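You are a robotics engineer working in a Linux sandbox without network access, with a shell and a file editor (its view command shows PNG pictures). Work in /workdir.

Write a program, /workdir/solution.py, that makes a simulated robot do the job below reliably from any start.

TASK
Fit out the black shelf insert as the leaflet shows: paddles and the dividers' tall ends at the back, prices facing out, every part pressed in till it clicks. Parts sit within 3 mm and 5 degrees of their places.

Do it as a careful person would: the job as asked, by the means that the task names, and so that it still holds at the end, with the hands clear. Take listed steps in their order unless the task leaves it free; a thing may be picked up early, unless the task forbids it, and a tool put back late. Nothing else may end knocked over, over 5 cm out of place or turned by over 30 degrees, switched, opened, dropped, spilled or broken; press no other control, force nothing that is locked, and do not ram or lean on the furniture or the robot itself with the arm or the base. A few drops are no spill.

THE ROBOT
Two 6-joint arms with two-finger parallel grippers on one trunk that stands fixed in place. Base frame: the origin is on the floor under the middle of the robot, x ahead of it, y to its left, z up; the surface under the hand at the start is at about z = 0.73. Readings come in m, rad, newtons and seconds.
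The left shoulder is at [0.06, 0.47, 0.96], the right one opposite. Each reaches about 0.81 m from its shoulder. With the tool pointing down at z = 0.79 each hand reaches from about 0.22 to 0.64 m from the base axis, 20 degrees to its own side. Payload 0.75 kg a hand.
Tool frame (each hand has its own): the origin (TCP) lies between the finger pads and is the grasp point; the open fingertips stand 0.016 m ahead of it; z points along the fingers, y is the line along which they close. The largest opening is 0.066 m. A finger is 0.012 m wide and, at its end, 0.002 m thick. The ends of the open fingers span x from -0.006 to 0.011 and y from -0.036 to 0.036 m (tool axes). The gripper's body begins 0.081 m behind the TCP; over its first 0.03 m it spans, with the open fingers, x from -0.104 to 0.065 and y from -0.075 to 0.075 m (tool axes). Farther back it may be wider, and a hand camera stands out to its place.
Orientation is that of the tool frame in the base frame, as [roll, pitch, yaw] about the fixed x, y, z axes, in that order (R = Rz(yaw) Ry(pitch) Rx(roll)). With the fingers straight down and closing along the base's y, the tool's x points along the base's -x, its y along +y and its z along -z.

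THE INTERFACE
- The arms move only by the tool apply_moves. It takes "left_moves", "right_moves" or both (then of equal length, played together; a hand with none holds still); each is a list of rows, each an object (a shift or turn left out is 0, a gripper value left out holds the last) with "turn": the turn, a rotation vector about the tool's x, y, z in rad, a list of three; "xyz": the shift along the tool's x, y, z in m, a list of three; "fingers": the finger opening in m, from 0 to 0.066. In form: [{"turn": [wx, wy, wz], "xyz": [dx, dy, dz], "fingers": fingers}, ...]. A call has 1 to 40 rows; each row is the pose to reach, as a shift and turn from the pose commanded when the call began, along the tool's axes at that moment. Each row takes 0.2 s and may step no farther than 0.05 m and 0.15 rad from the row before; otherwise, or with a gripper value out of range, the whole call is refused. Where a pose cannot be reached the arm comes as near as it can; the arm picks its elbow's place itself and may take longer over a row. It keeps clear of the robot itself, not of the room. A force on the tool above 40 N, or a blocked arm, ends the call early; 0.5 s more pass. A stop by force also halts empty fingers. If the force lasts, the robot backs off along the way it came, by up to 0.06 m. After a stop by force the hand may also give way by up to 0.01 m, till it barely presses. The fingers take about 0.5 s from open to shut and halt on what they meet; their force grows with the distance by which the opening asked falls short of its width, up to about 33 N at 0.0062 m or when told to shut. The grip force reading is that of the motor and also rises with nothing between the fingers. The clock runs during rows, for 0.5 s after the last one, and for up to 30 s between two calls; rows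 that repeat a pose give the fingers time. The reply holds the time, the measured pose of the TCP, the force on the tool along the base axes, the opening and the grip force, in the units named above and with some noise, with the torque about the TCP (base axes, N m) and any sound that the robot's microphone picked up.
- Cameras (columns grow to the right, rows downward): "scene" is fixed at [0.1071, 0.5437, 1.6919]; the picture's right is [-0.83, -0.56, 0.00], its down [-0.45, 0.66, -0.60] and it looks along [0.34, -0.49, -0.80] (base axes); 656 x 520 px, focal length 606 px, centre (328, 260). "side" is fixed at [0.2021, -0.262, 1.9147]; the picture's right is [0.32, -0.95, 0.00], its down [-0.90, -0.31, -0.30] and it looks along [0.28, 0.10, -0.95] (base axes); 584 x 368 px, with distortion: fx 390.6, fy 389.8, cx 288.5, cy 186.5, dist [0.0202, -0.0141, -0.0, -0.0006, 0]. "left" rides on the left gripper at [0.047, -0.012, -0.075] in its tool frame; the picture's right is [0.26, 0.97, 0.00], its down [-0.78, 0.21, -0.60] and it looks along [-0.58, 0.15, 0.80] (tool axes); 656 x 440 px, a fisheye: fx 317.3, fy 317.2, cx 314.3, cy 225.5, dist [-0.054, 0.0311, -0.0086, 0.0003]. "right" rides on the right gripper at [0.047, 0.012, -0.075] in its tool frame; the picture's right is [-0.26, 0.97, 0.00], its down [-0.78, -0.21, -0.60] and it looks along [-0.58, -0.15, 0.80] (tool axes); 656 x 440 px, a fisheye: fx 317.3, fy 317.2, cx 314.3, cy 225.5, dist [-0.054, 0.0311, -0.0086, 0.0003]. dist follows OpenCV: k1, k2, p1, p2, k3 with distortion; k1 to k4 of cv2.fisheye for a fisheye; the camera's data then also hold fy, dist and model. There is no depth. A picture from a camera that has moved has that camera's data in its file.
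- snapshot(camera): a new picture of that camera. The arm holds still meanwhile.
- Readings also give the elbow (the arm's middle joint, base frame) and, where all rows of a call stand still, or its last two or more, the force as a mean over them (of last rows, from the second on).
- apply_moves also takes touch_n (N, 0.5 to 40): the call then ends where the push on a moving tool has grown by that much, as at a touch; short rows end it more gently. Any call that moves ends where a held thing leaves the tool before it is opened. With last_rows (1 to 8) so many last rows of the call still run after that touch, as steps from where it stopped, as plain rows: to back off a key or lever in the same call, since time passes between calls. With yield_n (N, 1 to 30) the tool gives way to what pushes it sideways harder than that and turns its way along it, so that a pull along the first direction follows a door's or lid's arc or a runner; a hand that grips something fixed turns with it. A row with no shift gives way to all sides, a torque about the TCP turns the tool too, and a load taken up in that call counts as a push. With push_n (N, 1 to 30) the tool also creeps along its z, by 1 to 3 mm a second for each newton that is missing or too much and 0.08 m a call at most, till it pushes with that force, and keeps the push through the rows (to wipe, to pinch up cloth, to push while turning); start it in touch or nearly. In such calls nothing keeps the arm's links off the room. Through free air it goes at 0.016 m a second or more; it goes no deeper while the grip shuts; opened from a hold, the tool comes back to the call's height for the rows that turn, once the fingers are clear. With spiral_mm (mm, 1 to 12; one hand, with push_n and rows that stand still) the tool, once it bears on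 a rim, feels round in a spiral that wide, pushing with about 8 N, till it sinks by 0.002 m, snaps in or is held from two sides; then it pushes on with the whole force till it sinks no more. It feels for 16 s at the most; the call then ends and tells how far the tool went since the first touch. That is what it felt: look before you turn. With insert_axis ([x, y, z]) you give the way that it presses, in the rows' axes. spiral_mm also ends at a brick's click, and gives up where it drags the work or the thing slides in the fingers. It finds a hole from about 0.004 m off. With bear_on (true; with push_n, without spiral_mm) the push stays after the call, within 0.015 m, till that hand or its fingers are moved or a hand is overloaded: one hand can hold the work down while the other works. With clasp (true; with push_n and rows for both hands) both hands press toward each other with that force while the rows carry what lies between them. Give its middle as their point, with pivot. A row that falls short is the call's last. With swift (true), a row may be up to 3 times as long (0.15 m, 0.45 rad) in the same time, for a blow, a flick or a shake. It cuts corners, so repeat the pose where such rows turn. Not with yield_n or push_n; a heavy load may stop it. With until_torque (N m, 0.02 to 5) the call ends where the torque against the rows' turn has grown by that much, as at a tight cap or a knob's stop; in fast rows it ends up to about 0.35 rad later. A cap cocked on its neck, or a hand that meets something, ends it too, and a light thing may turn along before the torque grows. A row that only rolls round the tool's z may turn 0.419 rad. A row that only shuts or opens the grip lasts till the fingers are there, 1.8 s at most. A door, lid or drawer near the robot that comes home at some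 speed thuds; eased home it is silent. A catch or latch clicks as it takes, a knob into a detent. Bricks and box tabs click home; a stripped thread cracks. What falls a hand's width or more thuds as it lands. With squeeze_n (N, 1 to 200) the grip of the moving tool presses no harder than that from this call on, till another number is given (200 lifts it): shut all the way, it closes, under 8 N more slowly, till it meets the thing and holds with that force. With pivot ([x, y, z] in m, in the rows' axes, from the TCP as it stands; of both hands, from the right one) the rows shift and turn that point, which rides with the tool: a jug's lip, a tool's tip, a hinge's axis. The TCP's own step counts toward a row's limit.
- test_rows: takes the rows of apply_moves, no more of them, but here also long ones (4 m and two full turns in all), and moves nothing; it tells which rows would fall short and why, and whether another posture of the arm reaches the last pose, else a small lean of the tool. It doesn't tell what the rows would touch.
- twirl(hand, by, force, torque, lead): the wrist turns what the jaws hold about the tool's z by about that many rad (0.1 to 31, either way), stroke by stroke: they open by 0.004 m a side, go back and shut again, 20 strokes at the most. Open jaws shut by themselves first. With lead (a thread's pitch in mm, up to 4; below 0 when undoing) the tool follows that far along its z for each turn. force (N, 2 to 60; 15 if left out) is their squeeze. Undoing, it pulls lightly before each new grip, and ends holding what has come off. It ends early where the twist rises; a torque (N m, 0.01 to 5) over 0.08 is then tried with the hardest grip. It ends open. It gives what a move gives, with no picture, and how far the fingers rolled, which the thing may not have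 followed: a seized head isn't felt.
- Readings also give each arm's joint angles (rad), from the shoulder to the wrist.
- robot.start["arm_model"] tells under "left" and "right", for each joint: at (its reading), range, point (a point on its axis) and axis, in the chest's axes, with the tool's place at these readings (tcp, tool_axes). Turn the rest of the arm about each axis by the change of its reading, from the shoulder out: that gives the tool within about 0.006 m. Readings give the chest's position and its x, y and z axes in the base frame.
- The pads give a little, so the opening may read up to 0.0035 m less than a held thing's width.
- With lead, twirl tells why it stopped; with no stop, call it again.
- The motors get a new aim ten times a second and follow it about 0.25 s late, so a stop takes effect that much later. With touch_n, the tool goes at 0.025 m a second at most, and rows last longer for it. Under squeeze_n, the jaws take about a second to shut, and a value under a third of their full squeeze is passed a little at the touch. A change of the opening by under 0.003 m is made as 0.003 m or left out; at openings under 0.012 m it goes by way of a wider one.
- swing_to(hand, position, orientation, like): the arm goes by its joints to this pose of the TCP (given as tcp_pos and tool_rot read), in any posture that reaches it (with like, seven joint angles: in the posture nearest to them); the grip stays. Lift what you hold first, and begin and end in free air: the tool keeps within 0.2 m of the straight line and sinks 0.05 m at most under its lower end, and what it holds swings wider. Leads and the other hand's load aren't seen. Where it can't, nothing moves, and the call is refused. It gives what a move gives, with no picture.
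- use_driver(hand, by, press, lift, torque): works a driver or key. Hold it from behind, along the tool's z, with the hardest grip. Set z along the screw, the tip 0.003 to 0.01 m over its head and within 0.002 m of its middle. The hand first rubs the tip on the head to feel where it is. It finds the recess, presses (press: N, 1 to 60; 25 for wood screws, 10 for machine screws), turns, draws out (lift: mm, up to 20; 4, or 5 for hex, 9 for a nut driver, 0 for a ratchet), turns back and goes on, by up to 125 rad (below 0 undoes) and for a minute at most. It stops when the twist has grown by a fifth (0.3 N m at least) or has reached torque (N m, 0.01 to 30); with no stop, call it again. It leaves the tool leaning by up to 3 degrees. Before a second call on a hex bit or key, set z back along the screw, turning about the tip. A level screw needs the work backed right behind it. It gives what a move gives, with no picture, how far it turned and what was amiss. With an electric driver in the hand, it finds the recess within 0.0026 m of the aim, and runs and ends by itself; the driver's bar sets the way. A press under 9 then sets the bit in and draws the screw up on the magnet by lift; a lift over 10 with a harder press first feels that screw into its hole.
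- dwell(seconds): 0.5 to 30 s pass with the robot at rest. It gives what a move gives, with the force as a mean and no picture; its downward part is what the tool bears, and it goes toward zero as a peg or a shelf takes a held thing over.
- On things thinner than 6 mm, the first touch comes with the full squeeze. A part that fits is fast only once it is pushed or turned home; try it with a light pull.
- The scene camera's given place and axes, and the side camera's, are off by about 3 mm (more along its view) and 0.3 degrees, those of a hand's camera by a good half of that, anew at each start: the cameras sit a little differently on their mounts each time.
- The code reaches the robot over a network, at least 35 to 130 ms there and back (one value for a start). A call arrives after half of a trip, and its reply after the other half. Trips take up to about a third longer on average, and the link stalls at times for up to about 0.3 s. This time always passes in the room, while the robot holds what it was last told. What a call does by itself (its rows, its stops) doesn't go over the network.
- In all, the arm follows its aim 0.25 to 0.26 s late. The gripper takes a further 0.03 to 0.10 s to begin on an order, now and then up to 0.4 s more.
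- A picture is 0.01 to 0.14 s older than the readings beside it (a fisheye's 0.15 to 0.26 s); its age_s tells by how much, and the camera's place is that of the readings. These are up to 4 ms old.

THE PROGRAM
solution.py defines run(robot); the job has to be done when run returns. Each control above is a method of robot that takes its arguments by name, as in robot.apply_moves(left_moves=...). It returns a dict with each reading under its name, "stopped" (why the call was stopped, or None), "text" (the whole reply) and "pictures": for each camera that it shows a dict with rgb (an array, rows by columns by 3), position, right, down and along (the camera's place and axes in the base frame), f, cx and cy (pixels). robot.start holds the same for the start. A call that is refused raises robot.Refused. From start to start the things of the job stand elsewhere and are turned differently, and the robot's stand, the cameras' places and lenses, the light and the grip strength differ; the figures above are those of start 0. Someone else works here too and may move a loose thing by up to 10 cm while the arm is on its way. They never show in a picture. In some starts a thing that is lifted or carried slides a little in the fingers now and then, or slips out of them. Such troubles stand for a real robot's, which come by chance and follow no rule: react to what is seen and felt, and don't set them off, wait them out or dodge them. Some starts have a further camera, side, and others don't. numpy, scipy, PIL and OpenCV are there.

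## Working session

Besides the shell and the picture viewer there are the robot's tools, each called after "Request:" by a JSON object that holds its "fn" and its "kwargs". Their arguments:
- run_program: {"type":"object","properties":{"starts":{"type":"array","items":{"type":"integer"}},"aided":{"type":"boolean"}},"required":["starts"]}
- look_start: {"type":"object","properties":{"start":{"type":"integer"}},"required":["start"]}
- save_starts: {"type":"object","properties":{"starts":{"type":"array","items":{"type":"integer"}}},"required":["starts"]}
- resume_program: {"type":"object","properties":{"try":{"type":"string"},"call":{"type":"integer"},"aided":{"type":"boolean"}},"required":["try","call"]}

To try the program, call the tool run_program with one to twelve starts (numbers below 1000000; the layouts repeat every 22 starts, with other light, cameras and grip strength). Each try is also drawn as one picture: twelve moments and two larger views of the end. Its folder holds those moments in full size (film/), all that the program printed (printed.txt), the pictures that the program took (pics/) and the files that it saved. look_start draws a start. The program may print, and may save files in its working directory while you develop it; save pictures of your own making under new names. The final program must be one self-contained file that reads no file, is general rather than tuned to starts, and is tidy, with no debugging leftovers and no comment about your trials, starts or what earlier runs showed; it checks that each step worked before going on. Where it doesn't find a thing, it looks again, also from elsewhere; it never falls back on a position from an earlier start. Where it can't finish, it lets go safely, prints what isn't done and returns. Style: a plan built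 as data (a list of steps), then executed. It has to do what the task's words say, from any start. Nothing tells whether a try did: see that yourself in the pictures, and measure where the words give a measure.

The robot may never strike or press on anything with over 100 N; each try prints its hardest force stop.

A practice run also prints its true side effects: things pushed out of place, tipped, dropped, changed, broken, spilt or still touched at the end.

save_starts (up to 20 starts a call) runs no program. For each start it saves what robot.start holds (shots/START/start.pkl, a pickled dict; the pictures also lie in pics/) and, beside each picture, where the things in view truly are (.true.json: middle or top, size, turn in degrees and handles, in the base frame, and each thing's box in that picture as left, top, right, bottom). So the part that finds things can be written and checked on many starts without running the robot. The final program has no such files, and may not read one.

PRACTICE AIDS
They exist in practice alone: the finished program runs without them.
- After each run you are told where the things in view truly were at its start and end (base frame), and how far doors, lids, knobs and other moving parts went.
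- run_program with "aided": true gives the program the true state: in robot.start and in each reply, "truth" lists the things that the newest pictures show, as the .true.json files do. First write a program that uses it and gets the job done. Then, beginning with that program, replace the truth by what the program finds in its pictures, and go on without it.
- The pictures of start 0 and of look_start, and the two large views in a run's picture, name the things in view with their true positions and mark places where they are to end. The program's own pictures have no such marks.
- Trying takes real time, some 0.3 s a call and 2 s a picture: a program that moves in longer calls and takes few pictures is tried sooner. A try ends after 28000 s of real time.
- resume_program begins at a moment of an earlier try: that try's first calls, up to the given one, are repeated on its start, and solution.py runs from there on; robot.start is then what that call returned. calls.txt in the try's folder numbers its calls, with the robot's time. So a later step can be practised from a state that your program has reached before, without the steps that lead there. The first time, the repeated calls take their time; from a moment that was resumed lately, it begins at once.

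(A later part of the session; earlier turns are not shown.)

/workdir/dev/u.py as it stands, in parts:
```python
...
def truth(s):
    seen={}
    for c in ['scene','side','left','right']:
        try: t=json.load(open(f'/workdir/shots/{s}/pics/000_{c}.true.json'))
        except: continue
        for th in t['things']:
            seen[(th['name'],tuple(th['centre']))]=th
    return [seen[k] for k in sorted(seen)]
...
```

```bash
cd /workdir/dev; cat src/e_find.py src/f_room.py
```

```text
# ---------------------------------------------------------------- finding things in pictures

DOWNS = {'track': [(0, 0, -1), (0, 1, 0.1), (0, -1, 0.1), (-0.4, 0, 1)], 'divider': [(0, 0, -1), (0, 1, 0.3), (0, -1, 0.3)],
         'stop': [(0, 0, -1), (1, 0, 0.3)], 'tag': [(0, 0, -1), (1, 0, 0), (-1, 0, 0)], 'rack': [(0, 0, -1)]}
RESTS = {kind: [SHAPES[kind].resting(down) for down in downs] for kind, downs in DOWNS.items()}
COLOURS = ('pale', 'dark', 'red', 'brown', 'yellow', 'green', 'blue')
PAINTS = {'track': ['blue'], 'divider': ['pale'], 'stop': ['pale'], 'tag': ['red', 'yellow', 'green'], 'rack': ['brown']}
LYING_DOUBT = [0.035, 0.035, 0.3, 0.02, 0.02, 0.002]
CELL, LEVEL = 0.003, 0.004


def colours(view, points):
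    """The index in COLOURS of what the view shows at these points."""
    bright = view.rgb[view.sight > 1][::7].astype(np.float32)
    white = np.median(bright[bright.min(1) >= np.percentile(bright.min(1), 70)], 0)
    rgb = (sample(view.rgb, view.project(points)) / white).astype(np.float32)
    hue, saturation, value = cv2.cvtColor(rgb.reshape(-1, 1, 3), cv2.COLOR_RGB2HSV).reshape(-1, 3).T
    tint = np.array([2, 3, 4, 5, 6, 2])[np.digitize(hue, [15, 39, 75, 175, 290])]
    plain = (saturation < 0.3) | (saturation * value < 0.08)
    return np.where(plain, value < 0.42, tint).reshape(points.shape[:-1])


def colour_shares(views, points, others=()):
    seen = np.concatenate([colours(view, points)[view.shows(points, others)] for view in views])
    return dict(zip(COLOURS, np.bincount(seen, minlength=len(COLOURS)) / max(len(seen), 1)))


def best_views(thing, views, others, count):
    """The views that show most of the thing, and largest."""
    points = moved(thing.frame, thing.shape.points[::len(thing.shape.points) // 40])
    others = [other for other in others if other is not thing]
    worth = np.array([view.shows(points, others).mean() ** 2 * view.focal[0] / length(thing.middle - view.frame[:3, 3])
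                      for view in views])
    return [views[i] for i in np.argsort(-worth)[:count] if worth[i] > 0.15 * worth.max()]


def level_at(thing):
    """A level frame at the thing's middle."""
    return shift(thing.middle)


class Sweep:
    """The edges and colours that the views agree on, level by level above a patch of the table."""

    def __init__(self, views, low, high, table):
        counts = np.ceil((np.asarray(high) - low) / CELL).astype(int)
        self.corner = np.r_[low, table]
        cells = np.dstack(list(np.indices(counts) + 0.5) + [np.zeros(counts)]) * CELL + self.corner
        self.cells, self.edges = cells, np.zeros((16, 2, *counts), np.float32)
        self.paints = np.zeros((len(COLOURS), *counts), np.float32)
        weights = np.full((16, 1, *counts), 0.6, np.float32)
        for view in views:
            grey = cv2.GaussianBlur(view.image.min(2), (0, 0), 0.5)
            for level in range(16):
                points = cells + level * LEVEL * UP
                pixels, ranges = view.project(points).astype(np.float32), length(points - view.frame[:3, 3])
                weight = (sample(view.sight, pixels, cv2.INTER_NEAREST) > ranges) / (1 + (ranges / view.focal[0] / 0.0013) ** 2)
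                weight = cv2.erode(np.float32(weight), None)
                field = edge_field(cv2.remap(grey, cv2.resize(pixels, None, fx=2, fy=2), None, cv2.INTER_LINEAR))
                self.edges[level] += np.moveaxis(cv2.resize(field, counts[::-1], interpolation=cv2.INTER_AREA), 2, 0) * weight
                weights[level] += weight
                if level == 2:
                    self.paints += (colours(view, points) == np.arange(len(COLOURS))[:, None, None]) * weight
        self.edges /= weights
        self.paints /= weights[2]

    def guesses(self, kind, rest, allowed, count):
        """The likeliest poses of a thing that rests this way, with its middle over an allowed cell."""
        shape, pad = SHAPES[kind], 46
        points, tangents = moved(rest, shape.points), shape.tangents @ rest[:3, :3].T
        skyward = [shape.cast(moved(inverse(rest), eye), unit(points - eye) @ rest[:3, :3])[0] > length(points - eye) - 0.001
                   for eye in np.array([[0.2, 0.1, 0.4], [-0.1, 0.2, 0.4], [-0.2, -0.1, 0.4], [0.1, -0.2, 0.4]])]
        weights = np.mean(skyward, 0) * (np.abs(tangents[:, Z]) < 0.6)
        picked = np.nonzero(weights > 0.3)[0]
        picked = picked[np.linspace(0, len(picked) - 1, 70).astype(int)]
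        points, tangents, weights = points[picked], tangents[picked], weights[picked] / weights[picked].sum()
        levels = np.clip(np.round(points[:, Z] / LEVEL).astype(int), 0, 15)
        edges = np.pad(self.edges, [(0, 0), (0, 0), (pad, pad), (pad, pad)])
        rows, columns = allowed.shape
        yaws = np.arange(0, 360, 4 if length(shape.high - shape.low) > 0.1 else 8) * DEG
        scores = np.zeros((len(yaws), rows, columns), np.float32)
        for yaw, score in zip(yaws, scores):
            starts = np.round((points @ rot(Z, yaw).T)[:, :2] / CELL).astype(int) + pad
            angles = 2 * (yaw + np.arctan2(tangents[:, Y], tangents[:, X]))
            for (i, j), level, angle, weight in zip(starts, levels, angles, weights):
                patch = edges[level, :, i:i + rows, j:j + columns]
                score += float(weight * np.cos(angle)) * patch[0] - float(weight * np.sin(angle)) * patch[1]
        scores *= allowed
        found = []
        for _ in range(count):
            k, i, j = np.unravel_index(scores.argmax(), scores.shape)
            if scores[k, i, j] < 0.06:
                break
            found.append((scores[k, i, j], pose(rot(Z, yaws[k]), self.cells[i, j]) @ rest))
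            scores[np.cos(yaws - yaws[k]) > 0.7, max(i - 7, 0):i + 8, max(j - 7, 0):j + 8] = 0
        return found


def overlap(first, second):
    """Whether two things would stand in each other."""
    return any(a.distance(moved(b.frame, b.shape.points), 0.0).min() < -0.0013
               and (a.distance(moved(b.frame, b.shape.points), 0.0015) < 0.0015).sum() > 12
               for a, b in ((first, second), (second, first)))


def painted_right(thing, views, others):
    """Whether the thing has its kind's colour in the pictures; a tag's colour is noted."""
    inside = thing.shape.points[::4]
    inside = inside + 0.003 * unit(thing.shape.middle - inside)
    shares = colour_shares(views, moved(thing.frame, inside), [other for other in others if other is not thing])
    colour = max(PAINTS[thing.kind], key=shares.get)
    if thing.kind == 'tag':
        thing.colour = colour
    return shares[colour] > (0.8 if colour == 'pale' else 0.3)


def detect(kind, count, sweep, views, known):
    """Up to so many things of this kind among the known ones."""
    paint = sum(sweep.paints[COLOURS.index(colour)] for colour in PAINTS[kind])
    allowed = paint > 0.3 if 'pale' in PAINTS[kind] else cv2.dilate(np.uint8(paint > 0.3), np.ones((15, 15))) > 0
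    for thing in known:
        allowed &= thing.distance(sweep.cells + 0.01 * UP, 0.01) > 0.005
    guesses = [guess for rest in RESTS[kind] for guess in sweep.guesses(kind, rest, allowed, 4 * count + 4)]
    candidates = []
    for score, frame in sorted(guesses, key=lambda guess: -guess[0])[:8 * count + 10]:
        thing = Thing(kind, frame)
        near = best_views(thing, views, known, 4)
        if near and not any(overlap(thing, other) for other in known):
            search(thing, near, known, changes_about(level_at(thing), yaw=(6 * DEG, 2 * DEG), x=(0.006, 0.002), y=(0.006, 0.002)), 1.2)
            align(thing, near, known, level_at(thing), LYING_DOUBT, reaches=(3, 3, 2, 2))
            share, seen = agreement(thing, near, known)
            thing.share=(round(float(score),2),round(float(share),2),seen)
            if seen > 60 and painted_right(thing, near, known):
                candidates.append((share + score, share, thing))
    found = []
    for _, share, thing in sorted(candidates, key=lambda candidate: -candidate[0]):
        if share > 0.4 and len(found) < count and not any(overlap(thing, other) for other in found + known):
            found.append(thing)
    print(kind,[c[2].share[:2]+(c[2] in found,) for c in sorted(candidates, key=lambda candidate: -candidate[0])[:12]])
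    return found


def find_leaflet(views, insert, table):
    """The leaflet, which stands behind the insert and faces the robot; None if the views do not show it."""
    leaflet = Thing('leaflet', pose(position=[0.14, 0, table - insert.frame[Z, 3]]))
    leaflet.frame = insert.frame @ leaflet.frame
    near = best_views(leaflet, views, [insert], 4)
    search(leaflet, near, [insert], changes_about(leaflet.frame, yaw=(20 * DEG, 4 * DEG), x=(0.06, 0.006), y=(0.2, 0.006)), 3)
    near = best_views(leaflet, views, [insert], 5)
    search(leaflet, near, [insert], changes_about(leaflet.frame, yaw=(5 * DEG, DEG), x=(0.012, 0.002), y=(0.012, 0.002)), 1.2)
    align(leaflet, near, [insert], leaflet.frame, [0.005, 0.02, 0.1, 0.02, 0.02, 0.003])
    print('leaflet',agreement(leaflet, near, [insert]),to_twist(leaflet.frame))
    return leaflet if agreement(leaflet, near, [insert])[0] > 0.35 else None


def read_tag_order(leaflet, views, others):
    """The tags' colours from the left lane to the right, as the leaflet's view from above has them."""
    shares = []
    for lane in LEAFLET_LANES:
        bar = np.array([(-0.5, lane + y, LEAFLET_TAG_ROW + z) for y in range(-9, 10, 3) for z in np.arange(-3, 3.1)])
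        shares.append(colour_shares(views, moved(leaflet.frame, bar @ rot(Y, LEAFLET_LEAN).T * MM), others))
    print([{k:round(float(v),2) for k,v in s.items() if v>0.01} for s in shares])
    order = max(itertools.permutations(PAINTS['tag']), key=lambda order: sum(map(dict.get, shares, order)))
    return order if min(map(dict.get, shares, order)) > 0.1 else None
# ---------------------------------------------------------------- finding room to move and to look

DOWN = np.diag([-1.0, 1.0, -1.0])
WORK_SPACE = np.array([[-1.0, -0.6], [0.92, 0.68]])
STAND = Shape([box((-300, 200), (-620, 620), (0, 840))]
              + [box((-30, 150), (y - 90, y + 90), (800, 1020)) for y in (-470, 470)], step=500)
TRAVEL_MARGIN = 0.012
PARTS = ('track', 'divider', 'stop', 'tag')


class Room:
    """All that is known to stand around, and the ways through it."""

    def __init__(self, arms):
        self.arms, self.things = arms, []
        self.insert = None
        self.random = np.random.default_rng(0)

    @property
    def table(self):
        return self.insert.frame[Z, 3] - INSERT_HEIGHT * MM

    def other(self, arm):
        return self.arms[arm is self.arms[0]]

    def around(self, arm, but=(), with_other=True):
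        """What the arm has to keep clear of."""
        things = [thing for thing in self.things if thing not in but and not (arm.held and thing is arm.held.part)]
        return things + (self.other(arm).bodies() if with_other else [])

    def gaps(self, points, things, limit=0.05):
        """How far points are from the table, the walls and these things."""
        gaps = np.minimum(points[..., Z] - self.table,
                          np.minimum(points[..., :2] - WORK_SPACE[0], WORK_SPACE[1] - points[..., :2]).min(-1))
        flat = points.reshape(-1, 3)
        low, high = flat.min(0) - limit, flat.max(0) + limit
        for thing in things:
            corners = moved(thing.frame, thing.shape.corners)
            if (corners.min(0) < high).all() and (corners.max(0) > low).all():
                gaps = np.minimum(gaps, thing.distance(points, limit))
        return np.minimum(gaps, limit)

    def clearance(self, arm, qs, things, gap=None, load=None, limit=0.05):
        """For each posture, the room left around the arm and the points that it carries."""
        qs = np.atleast_2d(qs)
        skin, count = arm.skin(qs, gap), len(HAND_MARGINS)
        hand = skin[:, :count]
        room = (self.gaps(hand, things + [Thing('stand', np.eye(4), STAND)], limit) - HAND_MARGINS).min(1)
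        room = np.minimum(room, self.gaps(skin[:, count:], things, limit + 0.012).min(1) - 0.012)
        palm = moved(inverse(arm.base @ links(qs)[1]), hand[:, -len(PALM_SKIN):])
        room = np.where(LINKS[1].distance(palm, 0.01).min(1) < 0.004, -1, room)
        if load is not None:
            room = np.minimum(room, self.gaps(moved(arm.tool(qs), load), things, limit).min(1))
        return room

    def home(self, arm):
        return arm.solve(pose(DOWN, [0.3, 0.44 * arm.side, 1.0]))

    def route(self, arm, goal, gap=None):
        """A free path of postures to the goal with a speed for each leg, or None."""
        things, load = self.around(arm), arm.held and moved(arm.held.grip, arm.held.part.shape.points[::2])
        gap = arm.gap if gap is None else gap

        def room(qs):
            return self.clearance(arm, qs, things, gap, load)

        ends = np.array([arm.q, goal])
        nodes = [ends, [self.home(arm)], ends - [0, 0.12, 0, 0, 0, 0], ends - [0, 0.3, 0, 0, 0, 0],
                 ends - [0, 0.35, -0.3, 0, 0, 0], arm.solve(shift(0.06 * UP) @ arm.tool(ends)),
                 arm.solve(arm.tool(ends) @ shift(-0.06 * UP))]
        shares = self.random.random((40, 1))
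        nodes.append(ends[0] * shares + ends[1] * (1 - shares) + [0, -0.25, 0.15, 0, 0, 0]
                     + self.random.normal(size=(40, 6)) * [0.25, 0.2, 0.3, 0.4, 0.3, 0.6])
        nodes = np.vstack(nodes)
        nodes = nodes[(joint_room(nodes) > 0) | (np.arange(len(nodes)) < 2)]
        need = np.minimum(room(nodes) - 0.002, TRAVEL_MARGIN)
        keep = (need == TRAVEL_MARGIN) | (np.arange(len(nodes)) < 2)
        nodes, need = nodes[keep], need[keep]
        costs = length((nodes[:, None] - nodes) * [0.6, 0.6, 0.4, 0.15, 0.2, 0.1]) + 0.03
        legs = {}
        while True:
            total, before = dijkstra(costs, indices=0, return_predecessors=True)
            if np.isinf(total[1]):
                return None
            order = [1]
            while order[0]:
                order.insert(0, before[order[0]])
            for a, b in zip(order, order[1:]):
                if (a, b) not in legs:
                    qs = np.linspace(nodes[a], nodes[b], int(costs[a, b] / 0.012) + 2)
                    left = room(qs)
                    if left.min() < min(need[a], need[b]):
                        costs[a, b] = costs[b, a] = np.inf
                        break
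                    legs[a, b] = qs[1:], np.clip(4.5 * np.minimum(left[1:], left[:-1]), 0.04, 0.2)
            else:
                return tuple(np.concatenate(part) for part in zip(*(legs[leg] for leg in zip(order, order[1:]))))

    def vantages(self, arm, points, distance, lens, earlier=(), hiding=(), wander=-0.03):
        """Postures from which the hand's camera shows the points well and adds most to earlier views, best first."""
        count = 6000
        targets = points[self.random.integers(len(points), size=count)]
        if length(points - points.mean(0)).max() < 0.1:
            targets = points.mean(0)
        looks = (rot(Z, self.random.uniform(-np.pi, np.pi, count)) @ rot(Y, np.arccos(self.random.uniform(-1, -0.55, count)))
                 @ rot(Z, self.random.uniform(-np.pi, np.pi, count)))
        eyes = targets - looks[..., Z] * distance * self.random.uniform(0.8, 1.3, (count, 1))
        cameras = pose(looks @ rot(X, -self.random.uniform(0, 0.45, count)), eyes)
        qs = arm.solve(cameras @ inverse(arm.camera))
        usable = np.nonzero((joint_room(qs) > 0.05) & (qs[:, 2] > 0.75))[0][:500]
        qs, cameras, eyes = qs[usable], cameras[usable], eyes[usable]
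        local = moved(inverse(cameras), points)
        worth = (sample(lens.sight, lens.lens(local), cv2.INTER_NEAREST) > 1) * np.minimum(distance / length(local), 1.1) ** 1.5
        for view in earlier:
            rays = points - view.frame[:3, 3]
            novelty = 0.2 + 0.55 * np.minimum(length(unit(points - eyes[:, None]) - unit(rays)), 1)
            worth *= np.where(view.shows(points) & (length(rays) < 1.7 * distance), novelty, 1)
        bonus = np.exp(wander * np.abs(qs - arm.q).sum(1))
        things, found = self.around(arm), []
        for i in np.argsort(-worth.sum(1) * bonus):
            if self.clearance(arm, qs[i], things, OPEN)[0] > 0.02:
                seen = unhidden(eyes[i], points, [thing for thing in things if thing not in hiding])
                found.append(((worth[i] * seen).sum() * bonus[i], i))
                if len(found) == 14:
                    break
        return [qs[i] for merit, i in sorted(found, reverse=True) if merit > 0]
```

```bash
cd /workdir/dev; cat src/h_eyes.py; cat mk.py fake.py x2.py t1.py u.py
```

```text
# ---------------------------------------------------------------- looking around

TABLE_GUESS = 0.73


class Eyes:
    """Moves the hands about and takes pictures; calibrates the arms and finds the things."""

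    def __init__(self, robot):
        self.robot = robot
        self.arms = [Arm(robot, name) for name in ('left', 'right')]
        self.room = Room(self.arms)
        self.fixed_cameras = [name for name in ('scene', 'side') if name in robot.start['pictures']]
        self.lenses = {}

    def snap(self, arm, doubt=CAMERA_DOUBT):
        picture = self.robot.snapshot(camera=arm.name)['pictures'][arm.name]
        if arm.camera is None:
            arm.camera = arm.given_camera = inverse(arm.read_tool) @ picture_frame(picture)
        arm.reading = posture(inverse(arm.shoulder) @ picture_frame(picture) @ inverse(arm.given_camera))
        return View(picture, arm.tool() @ arm.camera, doubt, self.arms, arm)

    def snap_fixed(self):
        pictures = [self.robot.snapshot(camera=name)['pictures'][name] for name in self.fixed_cameras]
        return [View(picture, picture_frame(picture), FIXED_CAMERA_DOUBT, self.arms) for picture in pictures]

    def travel(self, arm, goal, fingers=None):
        way = self.room.route(arm, goal, fingers and max(fingers, arm.gap))
        if way is not None:
            arm.go(*way, fingers)
        return way is not None

    def park(self, arm):
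        if length(arm.q - self.room.home(arm)) > 0.1 and not self.travel(arm, self.room.home(arm)):
            raise Setback(f'the {arm.name} arm has no way back')

    def visit(self, arm, points, distance, earlier=(), hiding=(), wander=-0.03):
        """Brings the arm's camera to where it shows these points; tells whether there was such a place."""
        places = self.room.vantages(arm, points, distance, self.lenses[arm], earlier, hiding, wander)
        return any(self.travel(arm, q, OPEN) for q in places[:4])

    def find_insert(self):
        """Finds the insert roughly, as a dark rectangle on a light ground."""
        for arm in self.arms:
            arm.swing(self.room.home(arm))
        for arm in self.arms:
            arm.go([arm.q], FAST, OPEN)
            self.lenses[arm] = self.snap(arm, UNCALIBRATED_DOUBT)
        size = SHAPES['insert'].high - SHAPES['insert'].low
        cell, height = 0.004, TABLE_GUESS + INSERT_HEIGHT * MM
        ground = np.stack(np.meshgrid(np.arange(0.25, 0.9, cell), np.arange(-0.55, 0.55, cell), height, indexing='ij'), -1)[:, :, 0]
        patch = np.stack(np.meshgrid(*[np.arange(-50, 51) * cell] * 2, 0, indexing='ij'), -1)[:, :, 0]
        for look in (self.snap_fixed, self.sweep_hands):
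            total, weight = 0, 0
            for view in look():
                shown = view.shows(ground.reshape(-1, 3)).reshape(ground.shape[:2])
                light = sample(view.image, view.project(ground)).max(2)
                if shown.sum() > 100:
                    dark = np.clip(6 * (0.75 - light / np.percentile(light[shown], 80)), -1, 1)
                    total, weight = total + dark * shown, weight + shown
            dark, best = np.float32(total / np.maximum(weight, 1)), (1.0, None)
            for yaw in np.arange(-44, 45, 2) * DEG:
                beyond = (np.abs(patch @ rot(Z, yaw)) - size / 2)[..., :2].max(2)
                inner, rim = beyond < 0, (beyond > 0) & (beyond < 0.035)
                scores = cv2.filter2D(dark, -1, inner / inner.sum() - rim / rim.sum(), borderType=cv2.BORDER_CONSTANT)
                middle = ground[np.unravel_index(scores.argmax(), scores.shape)]
                if scores.max() > best[0]:
                    best = scores.max(), pose(rot(Z, yaw), middle) @ shift(-SHAPES['insert'].middle * [1, 1, 0])
            if best[1] is not None:
                self.room.insert = Thing('insert', best[1])
                self.room.things = [self.room.insert]
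                print(best)
                return
        raise Setback('the insert is not to be seen')

    def sweep_hands(self):
        """Pictures of the table from high up, for as long as nothing on it is known."""
        views = []
        for arm in self.arms:
            for y, yaw in ((0.3, 0.0), (0.15, 0.6), (0.15, -0.6)):
                arm.slide(pose(rot(Z, yaw) @ DOWN, [0.36, y * arm.side, 1.05]), 0.15)
                views.append(self.snap(arm, UNCALIBRATED_DOUBT))
            arm.go([self.room.home(arm)], 0.15)
        return views

    def unseen_things(self):
        """Stand-ins for the loose parts and the leaflet, until these have been found."""
        layer = Shape([box((-400, 400), (-700, 700), (-20, 42))], step=500)
        behind = Shape([prism(Y, (-380, 380), [(70, 0), (400, 0), (400, 290), (215, 290)])], step=500)
        return [Thing('unseen', self.room.insert.frame, shape) for shape in (layer, behind)]

    def calibrate(self):
        """Finds each arm's joint offsets, and its camera's and shoulder's true place, from views of the insert."""
        room, insert = self.room, self.room.insert
        unseen = self.unseen_things()
        room.things = [insert] + unseen
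        points = moved(insert.frame, insert.shape.points[::25])
        shots = []
        for arm in self.arms:
            for _ in range(14):
                own = [view for owner, _, view, _ in shots if owner is arm]
                if len(own) == 8:
                    break
                if self.visit(arm, points, 0.19, own[-2:], unseen + [insert], wander=0.12):
                    view = self.snap(arm, UNCALIBRATED_DOUBT)
                    if match_insert(view, insert, 44 if len(own) < 3 else 20):
                        shots.append((arm, arm.reading, view, inverse(insert.frame) @ view.frame))
                        self.fit_arms(shots)
            self.park(arm)
        misses = self.fit_arms(shots)
        print(np.round(misses,1), [(a.offset*1e3).round() for a in self.arms], insert.frame[:3,3], to_twist(insert.frame)[2])
        if any(sum(shot[0] is arm and miss < 2.5 for shot, miss in zip(shots, misses)) < 5 for arm in self.arms):
            raise Setback('the views of the insert do not agree')
        for _, _, view, camera in shots:
            view.frame = insert.frame @ camera
        return [view for (_, _, view, _), miss in zip(shots, misses) if miss < 2.5]

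    def survey(self, arm, points, distance, most, views=()):
        """Pictures from this arm until nearly all the points are shown three times."""
        views, hiding = list(views), [thing for thing in self.room.things if thing.kind == 'unseen']
        for _ in range(most):
            shown = sum((view.shows(points) & (length(points - view.frame[:3, 3]) < 1.7 * distance) for view in views),
                        np.zeros(len(points)))
            if (shown >= 3).mean() > 0.95 or not self.visit(arm, points, distance, views, hiding):
                break
            views.append(self.snap(arm))
        return views

    def fit_arms(self, shots):
        """Makes the arms' models agree with the cameras' poses seen from the insert; returns each shot's miss."""
        insert, start = self.room.insert, self.room.insert.frame
        doubts = np.r_[np.tile([0.02] * 3 + [0.06] * 3 + [0.003] * 3 + [0.003] * 3 + [0.004] * 3 + [0.002] * 3, 2), [0.05] * 4]
        whiten = [np.linalg.cholesky(np.linalg.inv(np.linalg.inv(view.certainty) + np.diag((0.6 * CAMERA_DOUBT) ** 2))).T
                  for _, _, view, _ in shots]

        def apply(values):
            values = values * doubts
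            for arm, own in zip(self.arms, values[:36].reshape(2, 18)):
                arm.offset = own[:6]
                arm.camera = arm.given_camera @ from_twist(own[6:12])
                arm.base = arm.shoulder @ from_twist(own[12:])
            insert.frame = shift(values[36:39]) @ start @ pose(rot(Z, values[39]))
            cameras = np.array([arm.tool(reading + arm.offset) @ arm.camera for arm, reading, _, _ in shots])
            twists = to_twist(inverse(insert.frame @ np.array([shot[3] for shot in shots])) @ cameras)
            return (np.array(whiten) @ twists[..., None])[..., 0]

        fit = least_squares(lambda values: np.r_[apply(values).ravel(), values], np.zeros(40), loss='soft_l1', f_scale=2)
        return np.sqrt((apply(fit.x) ** 2).mean(1))


def match_insert(view, insert, reach):
    """Finds the view's pose from the insert, which may show this many pixels from where it is expected."""
    edges = view.edges(insert, most=300)
    if len(edges.points) < 100:
        return False
    image = cv2.GaussianBlur(view.image.mean(2), (0, 0), 1.5)
    slopes = np.dstack([cv2.Sobel(image, cv2.CV_32F, *order) / 8 * (view.sight > 1) for order in ((1, 0), (0, 1))])
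    steps = np.arange(-reach, reach + 1, 2)
    shifts = np.stack(np.meshgrid(steps, steps), -1).reshape(-1, 1, 2)
    middle, best = edges.pixels.mean(0), (-np.inf, None)
    for turn, scale in itertools.product(np.linspace(-0.08, 0.08, 5) * reach / 44, (0.96, 1, 1.04)):
        pixels = (edges.pixels - middle) @ rot(Z, turn)[:2, :2] * scale + middle + shifts
        rises = (sample(slopes, pixels, cv2.INTER_NEAREST) * edges.normals).sum(2) * np.sign(edges.contrast)
        scores = np.tanh(rises / 4).sum(1)
        if scores.max() > best[0]:
            best = scores.max(), pixels[scores.argmax()]
    local = moved(inverse(view.frame) @ insert.frame, edges.points)
    twist = least_squares(lambda t: np.r_[(view.lens(moved(from_twist(t), local)) - best[1]).ravel(), 100 * t[:3], 1000 * t[3:]],
                          np.zeros(6)).x
    view.frame = view.frame @ inverse(from_twist(twist))
    (view.frame, told), = align(Thing('insert', insert.frame), [view], [], insert.frame, [1e-6] * 6, reaches=(6, 6, 4, 3, 3, 2, 2))
    view.certainty = view.certainty + told
    share = agreement(insert, [view], [])[0]
    print('insert',round(share,2),end='; ')
    return share > 0.4
import glob,sys,os
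os.chdir('/workdir/dev')
parts=[open(f).read().strip('\n') for f in sorted(glob.glob('src/*.py'))]
src='\n\n\n'.join(parts)+'\n'
open('lib.py','w').write(src)
for f in sys.argv[1:]: src+='\n\n'+open(f).read()
open('/workdir/solution.py','w').write(src)
print(len(src.splitlines()),'lines')
from lib import *
import u
class Still:
    """robot stub that only serves the start pictures"""
    class Refused(Exception): pass
    def __init__(s,n): s.start=u.start(n)
    def snapshot(s,camera): return s.start
    def swing_to(s,**k): return s.start
def overlay(view,things,scale=2,g=0.8,others=(),mask=True):
    rgb=u.gam(view.rgb,g)
    if mask: rgb=np.where((view.sight<1)[...,None],(rgb*0.7+[0,0,60]).astype(np.uint8),rgb)
    im=cv2.resize(rgb,None,fx=scale,fy=scale,interpolation=cv2.INTER_CUBIC)
    for t in things:
        for p in view.edges(t,others,2000).pixels:
            x,y=np.round((p+0.5)*scale-0.5).astype(int); im[y:y+(2 if scale>1 else 1),x:x+(2 if scale>1 else 1)]=(255,0,0)
    return im
class Ideal(Still):
    """stub whose arms follow the rows exactly"""
    def __init__(s,n):
        s.start=u.start(n); s.calls=0; s.rows=0
        s.P={h:pose(Rotation.from_euler('xyz',s.start[h+'_tool_rot']).as_matrix(),s.start[h+'_tcp_pos']) for h in('left','right')}
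        s.C={h:inverse(s.P[h])@picture_frame(s.start['pictures'][h]) for h in s.P}
    def reply(s):
        r=dict(s.start,stopped=None)
        for h,P in s.P.items(): r[h+'_tcp_pos']=P[:3,3]; r[h+'_tool_rot']=Rotation.from_matrix(P[:3,:3]).as_euler('xyz')
        return r
    def swing_to(s,hand,position,orientation,like): s.P[hand]=pose(Rotation.from_euler('xyz',orientation).as_matrix(),position); return s.reply()
    def apply_moves(s,**k):
        for h in s.P:
            if h+'_moves' in k:
                F=np.array([np.eye(4)]+[from_twist(m['turn']+m['xyz']) for m in k[h+'_moves']]); d,a=apart(F[:-1],F[1:]); assert d.max()<.05 and a.max()<.15,(d,a)
                s.P[h]=s.P[h]@F[-1]; s.calls+=1; s.rows+=len(F)
        return s.reply()
    def snapshot(s,camera):
        p=dict(s.start['pictures'][camera])
        if camera in s.P: C=s.P[camera]@s.C[camera]; p.update(position=C[:3,3],right=C[:3,0],down=C[:3,1],along=C[:3,2])
        return dict(pictures={camera:p})
import pickle,glob,time
np.set_printoptions(precision=3,suppress=True,linewidth=200)
def unpack(d):
    v=View.__new__(View); v.__dict__.update(d); v.image=cv2.GaussianBlur(16*np.sqrt(v.rgb.astype(np.float32)),(0,0),0.7); v.fields={}; return v
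def load(s,run='011'):
    d=pickle.load(open(f'/workdir/runs/{run}_start{s}/log.pkl','rb')); e=Eyes(Ideal(s))
    for a,k,l in zip(e.arms,d['arms'],d['lenses']): a.__dict__.update(k); e.lenses[a]=unpack(l)
    e.room.insert=Thing('insert',d['insert']); e.room.things=[e.room.insert]
    return e,{k:list(map(unpack,d[k])) for k in('cal','fixed','survey')}
def crop(view,things,size=300,others=(),scale=2,mask=False):
    im=overlay(view,things,scale,others=others,mask=mask); c=view.project(things[0].middle)*scale
    x=int(np.clip(c[0]-size/2,0,im.shape[1]-size)); y=int(np.clip(c[1]-size/2,0,im.shape[0]-size)); return im[y:y+size,x:x+size].copy()
NAME={'pusher track':'track','shelf divider':'divider','front stop':'stop','tag rack':'rack'}
def compare(s,things):
    tr=[t for t in u.truth(s)]
    for t in things:
        c=min(tr,key=lambda k:length(np.array(k['centre'])-t.middle)); tilt=np.degrees(np.arccos(t.frame[2,2]))
        print(' ',t.kind,NAME.get(c['name'],c['name']),((t.middle-c['centre'])*1e3).round(1),round(tilt),c['tilt'],getattr(t,'share',0),t.colour or '')
import pickle,time
np.set_printoptions(precision=3,suppress=True,linewidth=200)
def run(robot):
    t=time.time(); e=Eyes(robot); e.find_insert(); cal=e.calibrate(); print('cal',time.time()-t,time.process_time())
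    fixed=e.snap_fixed(); room=e.room; sv=[]
    for arm in e.arms:
        g=np.stack(np.meshgrid(np.arange(.29,.82,.03),arm.side*np.arange(-.03,.57,.03),room.table+.02),-1).reshape(-1,3)
        l=moved(inverse(room.insert.frame),g); g=g[~((l[:,0]>-.11)&(np.abs(l[:,1])<.12))]
        v=e.survey(arm,g,0.24,14); print(len(v)); sv+=v; e.park(arm)
    print('all',time.time()-t,time.process_time())
    def pack(v): return {k:x for k,x in v.__dict__.items() if k not in('image','fields')}
    pickle.dump(dict(cal=list(map(pack,cal)),fixed=list(map(pack,fixed)),survey=list(map(pack,sv)),insert=room.insert.frame,lenses=[pack(e.lenses[a]) for a in e.arms],arms=[{k:getattr(a,k) for k in('base','offset','camera','given_camera','reading')} for a in e.arms]),open('log.pkl','wb'))
from fake import *
import sys
ims=[]
for s in map(int,sys.argv[1:]):
    e,V=load(s); room=e.room; ins=room.insert; t=time.time()
    for v in V['fixed']: f=v.frame; pin(v,ins,[]); print('pin',agreement(ins,[v],[]),to_twist(inverse(f)@v.frame))
    views=V['survey']+V['cal']+V['fixed']
    lf=find_leaflet(views,ins,room.table); print(read_tag_order(lf,best_views(lf,views,[ins],5),[ins]),time.time()-t)
    known=[ins,lf]
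    sw=Sweep(V['survey']+V['fixed'],np.array([.25,-.61]),[.87,.59],room.table); print('sweep',time.time()-t)
    for k,n in(('rack',1),('track',3),('divider',4),('stop',3)):
        known+=detect(k,n,sw,views,known); print(time.time()-t)
    compare(s,known[2:])
    im=np.clip(np.hypot(sw.edges[:,0],sw.edges[:,1]).max(0)*400,0,255).astype(np.uint8)[::-1,::-1]
    ims.append(cv2.resize(im,None,fx=1.8,fy=1.8))
    pickle.dump([(t.kind,t.frame) for t in known],open(f'things{s}.pkl','wb'))
u.save('a',u.grid(ims,2))
import pickle,json,numpy as np,cv2,glob,os
def start(s): return pickle.load(open(f'/workdir/shots/{s}/start.pkl','rb'))
def truth(s):
    seen={}
    for c in ['scene','side','left','right']:
        try: t=json.load(open(f'/workdir/shots/{s}/pics/000_{c}.true.json'))
        except: continue
        for th in t['things']:
            seen[(th['name'],tuple(th['centre']))]=th
    return [seen[k] for k in sorted(seen)]
def save(name,rgb,scale=1):
    if scale!=1: rgb=cv2.resize(rgb,None,fx=scale,fy=scale,interpolation=cv2.INTER_CUBIC)
    cv2.imwrite(f'/workdir/view/{name}.png',rgb[...,::-1] if rgb.ndim==3 else rgb)
def grid(ims,n):
    h=max(i.shape[0] for i in ims); w=max(i.shape[1] for i in ims)
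    rows=(len(ims)+n-1)//n
    out=np.zeros((rows*h,n*w,3),np.uint8)
    for k,i in enumerate(ims):
        if i.ndim==2: i=np.dstack([i]*3)
        out[k//n*h:k//n*h+i.shape[0],k%n*w:k%n*w+i.shape[1]]=i
    return out
def gam(im,g=0.7): return (255*(im/255.)**g).astype(np.uint8)
def stretch(im,lo,hi): return np.clip((im.astype(float)-lo)*255/(hi-lo),0,255).astype(np.uint8)
def label(im,t):
    im=np.ascontiguousarray(im); cv2.putText(im,str(t),(5,22),0,0.7,(255,255,0),2); return im
```

View /workdir/start0/pics/000_scene.png

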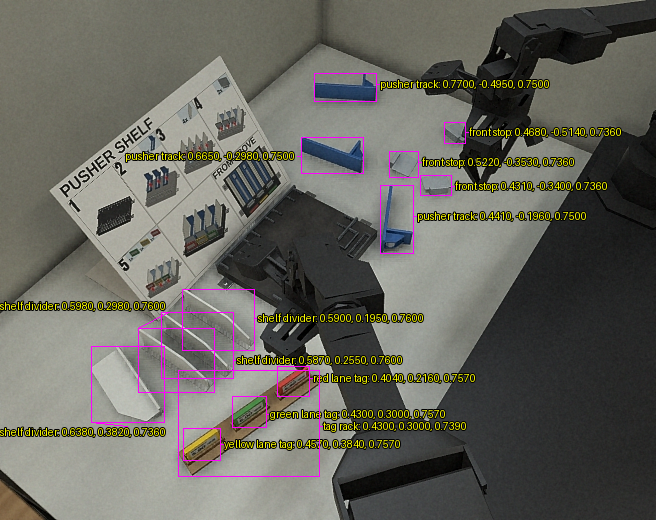

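```bash
cd /workdir/dev; python3 -c "
import u,json
t=u.truth(0)
for x in t[:3]+t[-2:]: print(json.dumps(x))
for s in range(22):
    print(s,' '.join('%s(%.2f,%.2f,t%d)'%({'pusher track':'T','shelf divider':'D','front stop':'S','tag rack':'R'}.get(x['name'],x['name'][:3]),x['centre'][0],x['centre'][1],x.get('tilt',0)) for x in u.truth(s) if 'lane tag' not in x['name']))
"
```

```text
{"name": "front stop", "centre": [0.431, -0.34, 0.736], "size": [0.058, 0.017, 0.052], "yaw": 42.0, "tilt": 99, "foot_top_z": [0.724, 0.748]}
{"name": "front stop", "centre": [0.468, -0.514, 0.736], "size": [0.058, 0.017, 0.052], "yaw": -18.0, "tilt": 99, "foot_top_z": [0.724, 0.748]}
{"name": "front stop", "centre": [0.522, -0.353, 0.736], "size": [0.058, 0.017, 0.052], "yaw": -83.0, "tilt": 99, "foot_top_z": [0.724, 0.748], "box": [214, 250, 227, 276]}
{"name": "tag rack", "centre": [0.43, 0.3, 0.739], "size": [0.25, 0.044, 0.018], "yaw": -107.0, "tilt": 0, "foot_top_z": [0.73, 0.748], "box": [496, 114, 599, 165]}
{"name": "yellow lane tag", "centre": [0.457, 0.384, 0.757], "size": [0.058, 0.007, 0.038], "yaw": -107.0, "tilt": 0, "foot_top_z": [0.738, 0.776], "box": [577, 148, 604, 163]}
0 S(0.43,-0.34,t99) S(0.47,-0.51,t99) S(0.52,-0.35,t99) T(0.44,-0.20,t91) T(0.67,-0.30,t91) T(0.77,-0.49,t91) D(0.59,0.26,t0) D(0.59,0.20,t0) D(0.60,0.30,t0) D(0.64,0.38,t98) R(0.43,0.30,t0)
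1 S(0.42,0.04,t99) S(0.43,-0.29,t99) S(0.64,-0.42,t99) T(0.38,-0.45,t91) T(0.54,-0.22,t0) T(0.56,-0.34,t91) D(0.55,0.31,t0) D(0.59,0.25,t0) D(0.61,0.44,t98) D(0.64,0.17,t94) R(0.43,0.27,t0)
2 S(0.42,-0.29,t99) S(0.51,-0.37,t99) S(0.67,-0.18,t93) T(0.51,-0.51,t91) T(0.61,-0.27,t0) T(0.76,-0.44,t91) D(0.58,0.32,t0) D(0.62,0.16,t0) D(0.63,0.27,t0) D(0.66,0.42,t98) R(0.43,0.32,t0)
3 S(0.40,-0.17,t99) S(0.41,-0.35,t99) S(0.45,-0.46,t99) T(0.55,-0.30,t91) T(0.57,-0.22,t0) T(0.73,-0.33,t91) D(0.58,0.25,t0) D(0.61,0.20,t0) D(0.62,0.46,t98) D(0.63,0.33,t0) R(0.43,0.32,t0)
4 S(0.55,-0.19,t0) S(0.57,-0.41,t99) S(0.63,-0.23,t99) T(0.42,-0.27,t91) T(0.57,-0.52,t91) T(0.72,-0.38,t91) D(0.58,0.26,t0) D(0.58,0.16,t98) D(0.59,0.30,t0) D(0.62,0.44,t98) R(0.44,0.29,t0)
5 S(0.39,-0.37,t99) S(0.42,-0.20,t99) S(0.50,-0.40,t99) T(0.44,-0.49,t91) T(0.62,-0.22,t91) T(0.66,-0.47,t91) D(0.54,0.44,t98) D(0.57,0.16,t0) D(0.64,0.33,t98) D(0.66,0.25,t98) R(0.44,0.26,t0)
6 S(0.39,-0.52,t99) S(0.43,-0.15,t99) S(0.70,-0.35,t99) T(0.41,-0.30,t91) T(0.57,-0.32,t91) T(0.59,-0.22,t91) D(0.59,0.25,t0) D(0.59,0.29,t0) D(0.59,0.39,t98) D(0.60,0.19,t98) R(0.43,0.27,t0)
7 S(0.44,-0.35,t99) S(0.44,-0.50,t99) S(0.58,-0.45,t99) T(0.39,-0.20,t91) T(0.58,-0.27,t91) T(0.59,-0.38,t0) D(0.58,0.18,t0) D(0.61,0.29,t0) D(0.61,0.24,t0) D(0.61,0.42,t98) R(0.41,0.19,t0)
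8 S(0.58,-0.50,t99) S(0.72,-0.44,t99) S(0.73,-0.32,t99) T(0.31,-0.48,t91) T(0.38,-0.27,t91) T(0.54,-0.26,t91) D(0.56,0.18,t98) D(0.57,0.45,t98) D(0.61,0.30,t0) D(0.62,0.25,t0) R(0.41,0.25,t0)
9 S(0.44,-0.44,t99) S(0.54,-0.21,t99) S(0.69,-0.17,t99) T(0.52,-0.32,t91) T(0.68,-0.41,t91) T(0.74,-0.30,t91) D(0.58,0.26,t0) D(0.60,0.17,t98) D(0.61,0.31,t0) D(0.64,0.41,t98) R(0.43,0.31,t0)
10 S(0.40,0.04,t99) S(0.47,-0.47,t99) S(0.74,-0.36,t99) T(0.44,-0.27,t91) T(0.57,-0.23,t91) T(0.58,-0.51,t91) D(0.58,0.18,t0) D(0.60,0.24,t0) D(0.62,0.47,t98) D(0.71,0.31,t98) R(0.45,0.28,t0)
11 S(0.38,-0.46,t99) S(0.54,-0.30,t99) S(0.64,-0.32,t99) T(0.38,-0.29,t91) T(0.39,-0.13,t91) T(0.63,-0.50,t91) D(0.51,0.23,t98) D(0.61,0.45,t98) D(0.63,0.31,t98) D(0.68,0.25,t0) R(0.41,0.32,t0)
12 S(0.44,-0.37,t99) S(0.53,-0.39,t99) S(0.75,-0.40,t99) T(0.36,-0.17,t91) T(0.57,-0.22,t0) T(0.59,-0.31,t0) D(0.54,0.44,t98) D(0.59,0.15,t98) D(0.59,0.25,t0) D(0.60,0.31,t98) R(0.43,0.24,t0)
13 S(0.34,-0.14,t99) S(0.41,0.00,t99) S(0.52,-0.39,t99) T(0.35,-0.44,t91) T(0.63,-0.23,t91) T(0.63,-0.41,t91) D(0.54,0.34,t0) D(0.56,0.18,t0) D(0.56,0.47,t98) D(0.68,0.25,t98) R(0.41,0.19,t0)
14 S(0.45,-0.23,t99) S(0.49,-0.54,t99) S(0.65,-0.44,t99) T(0.44,-0.37,t91) T(0.58,-0.22,t0) T(0.61,-0.33,t0) D(0.59,0.25,t0) D(0.60,0.43,t98) D(0.61,0.17,t0) D(0.63,0.30,t98) R(0.46,0.34,t0)
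15 S(0.42,-0.34,t99) S(0.47,-0.50,t99) S(0.66,-0.50,t99) T(0.57,-0.23,t0) T(0.65,-0.31,t0) T(0.70,-0.40,t0) D(0.57,0.26,t0) D(0.59,0.30,t0) D(0.61,0.18,t0) D(0.68,0.43,t98) R(0.40,0.21,t0)
16 S(0.48,-0.38,t99) S(0.55,-0.20,t91) S(0.63,-0.53,t99) T(0.38,-0.12,t91) T(0.60,-0.25,t0) T(0.67,-0.31,t91) D(0.58,0.24,t0) D(0.61,0.39,t98) D(0.62,0.15,t91) D(0.67,0.30,t0) R(0.45,0.29,t0)
17 S(0.42,-0.07,t99) S(0.43,-0.38,t99) S(0.55,-0.24,t99) T(0.37,-0.24,t91) T(0.63,-0.43,t91) T(0.69,-0.24,t91) D(0.49,0.47,t98) D(0.55,0.31,t0) D(0.57,0.16,t98) D(0.62,0.24,t98) R(0.39,0.17,t0)
18 S(0.44,-0.07,t0) S(0.48,-0.34,t99) S(0.58,-0.49,t99) T(0.39,-0.19,t91) T(0.55,-0.23,t91) T(0.72,-0.34,t91) D(0.56,0.25,t0) D(0.57,0.32,t98) D(0.61,0.20,t0) D(0.61,0.45,t98) R(0.40,0.18,t0)
19 S(0.40,-0.37,t99) S(0.55,-0.50,t99) S(0.71,-0.30,t99) T(0.35,-0.13,t91) T(0.56,-0.27,t0) T(0.70,-0.44,t91) D(0.54,0.31,t0) D(0.58,0.45,t98) D(0.62,0.15,t0) D(0.62,0.24,t98) R(0.40,0.30,t0)
20 S(0.41,-0.39,t99) S(0.63,-0.20,t93) S(0.71,-0.49,t99) T(0.36,-0.52,t91) T(0.42,-0.25,t91) T(0.52,-0.43,t91) D(0.58,0.16,t0) D(0.60,0.21,t0) D(0.63,0.31,t0) D(0.65,0.47,t98) R(0.41,0.26,t0)
21 S(0.32,-0.46,t99) S(0.45,-0.17,t99) S(0.56,-0.34,t99) T(0.52,-0.46,t91) T(0.59,-0.24,t0) T(0.69,-0.48,t91) D(0.57,0.44,t98) D(0.59,0.27,t0) D(0.60,0.18,t98) D(0.74,0.37,t98) R(0.44,0.32,t0)
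```

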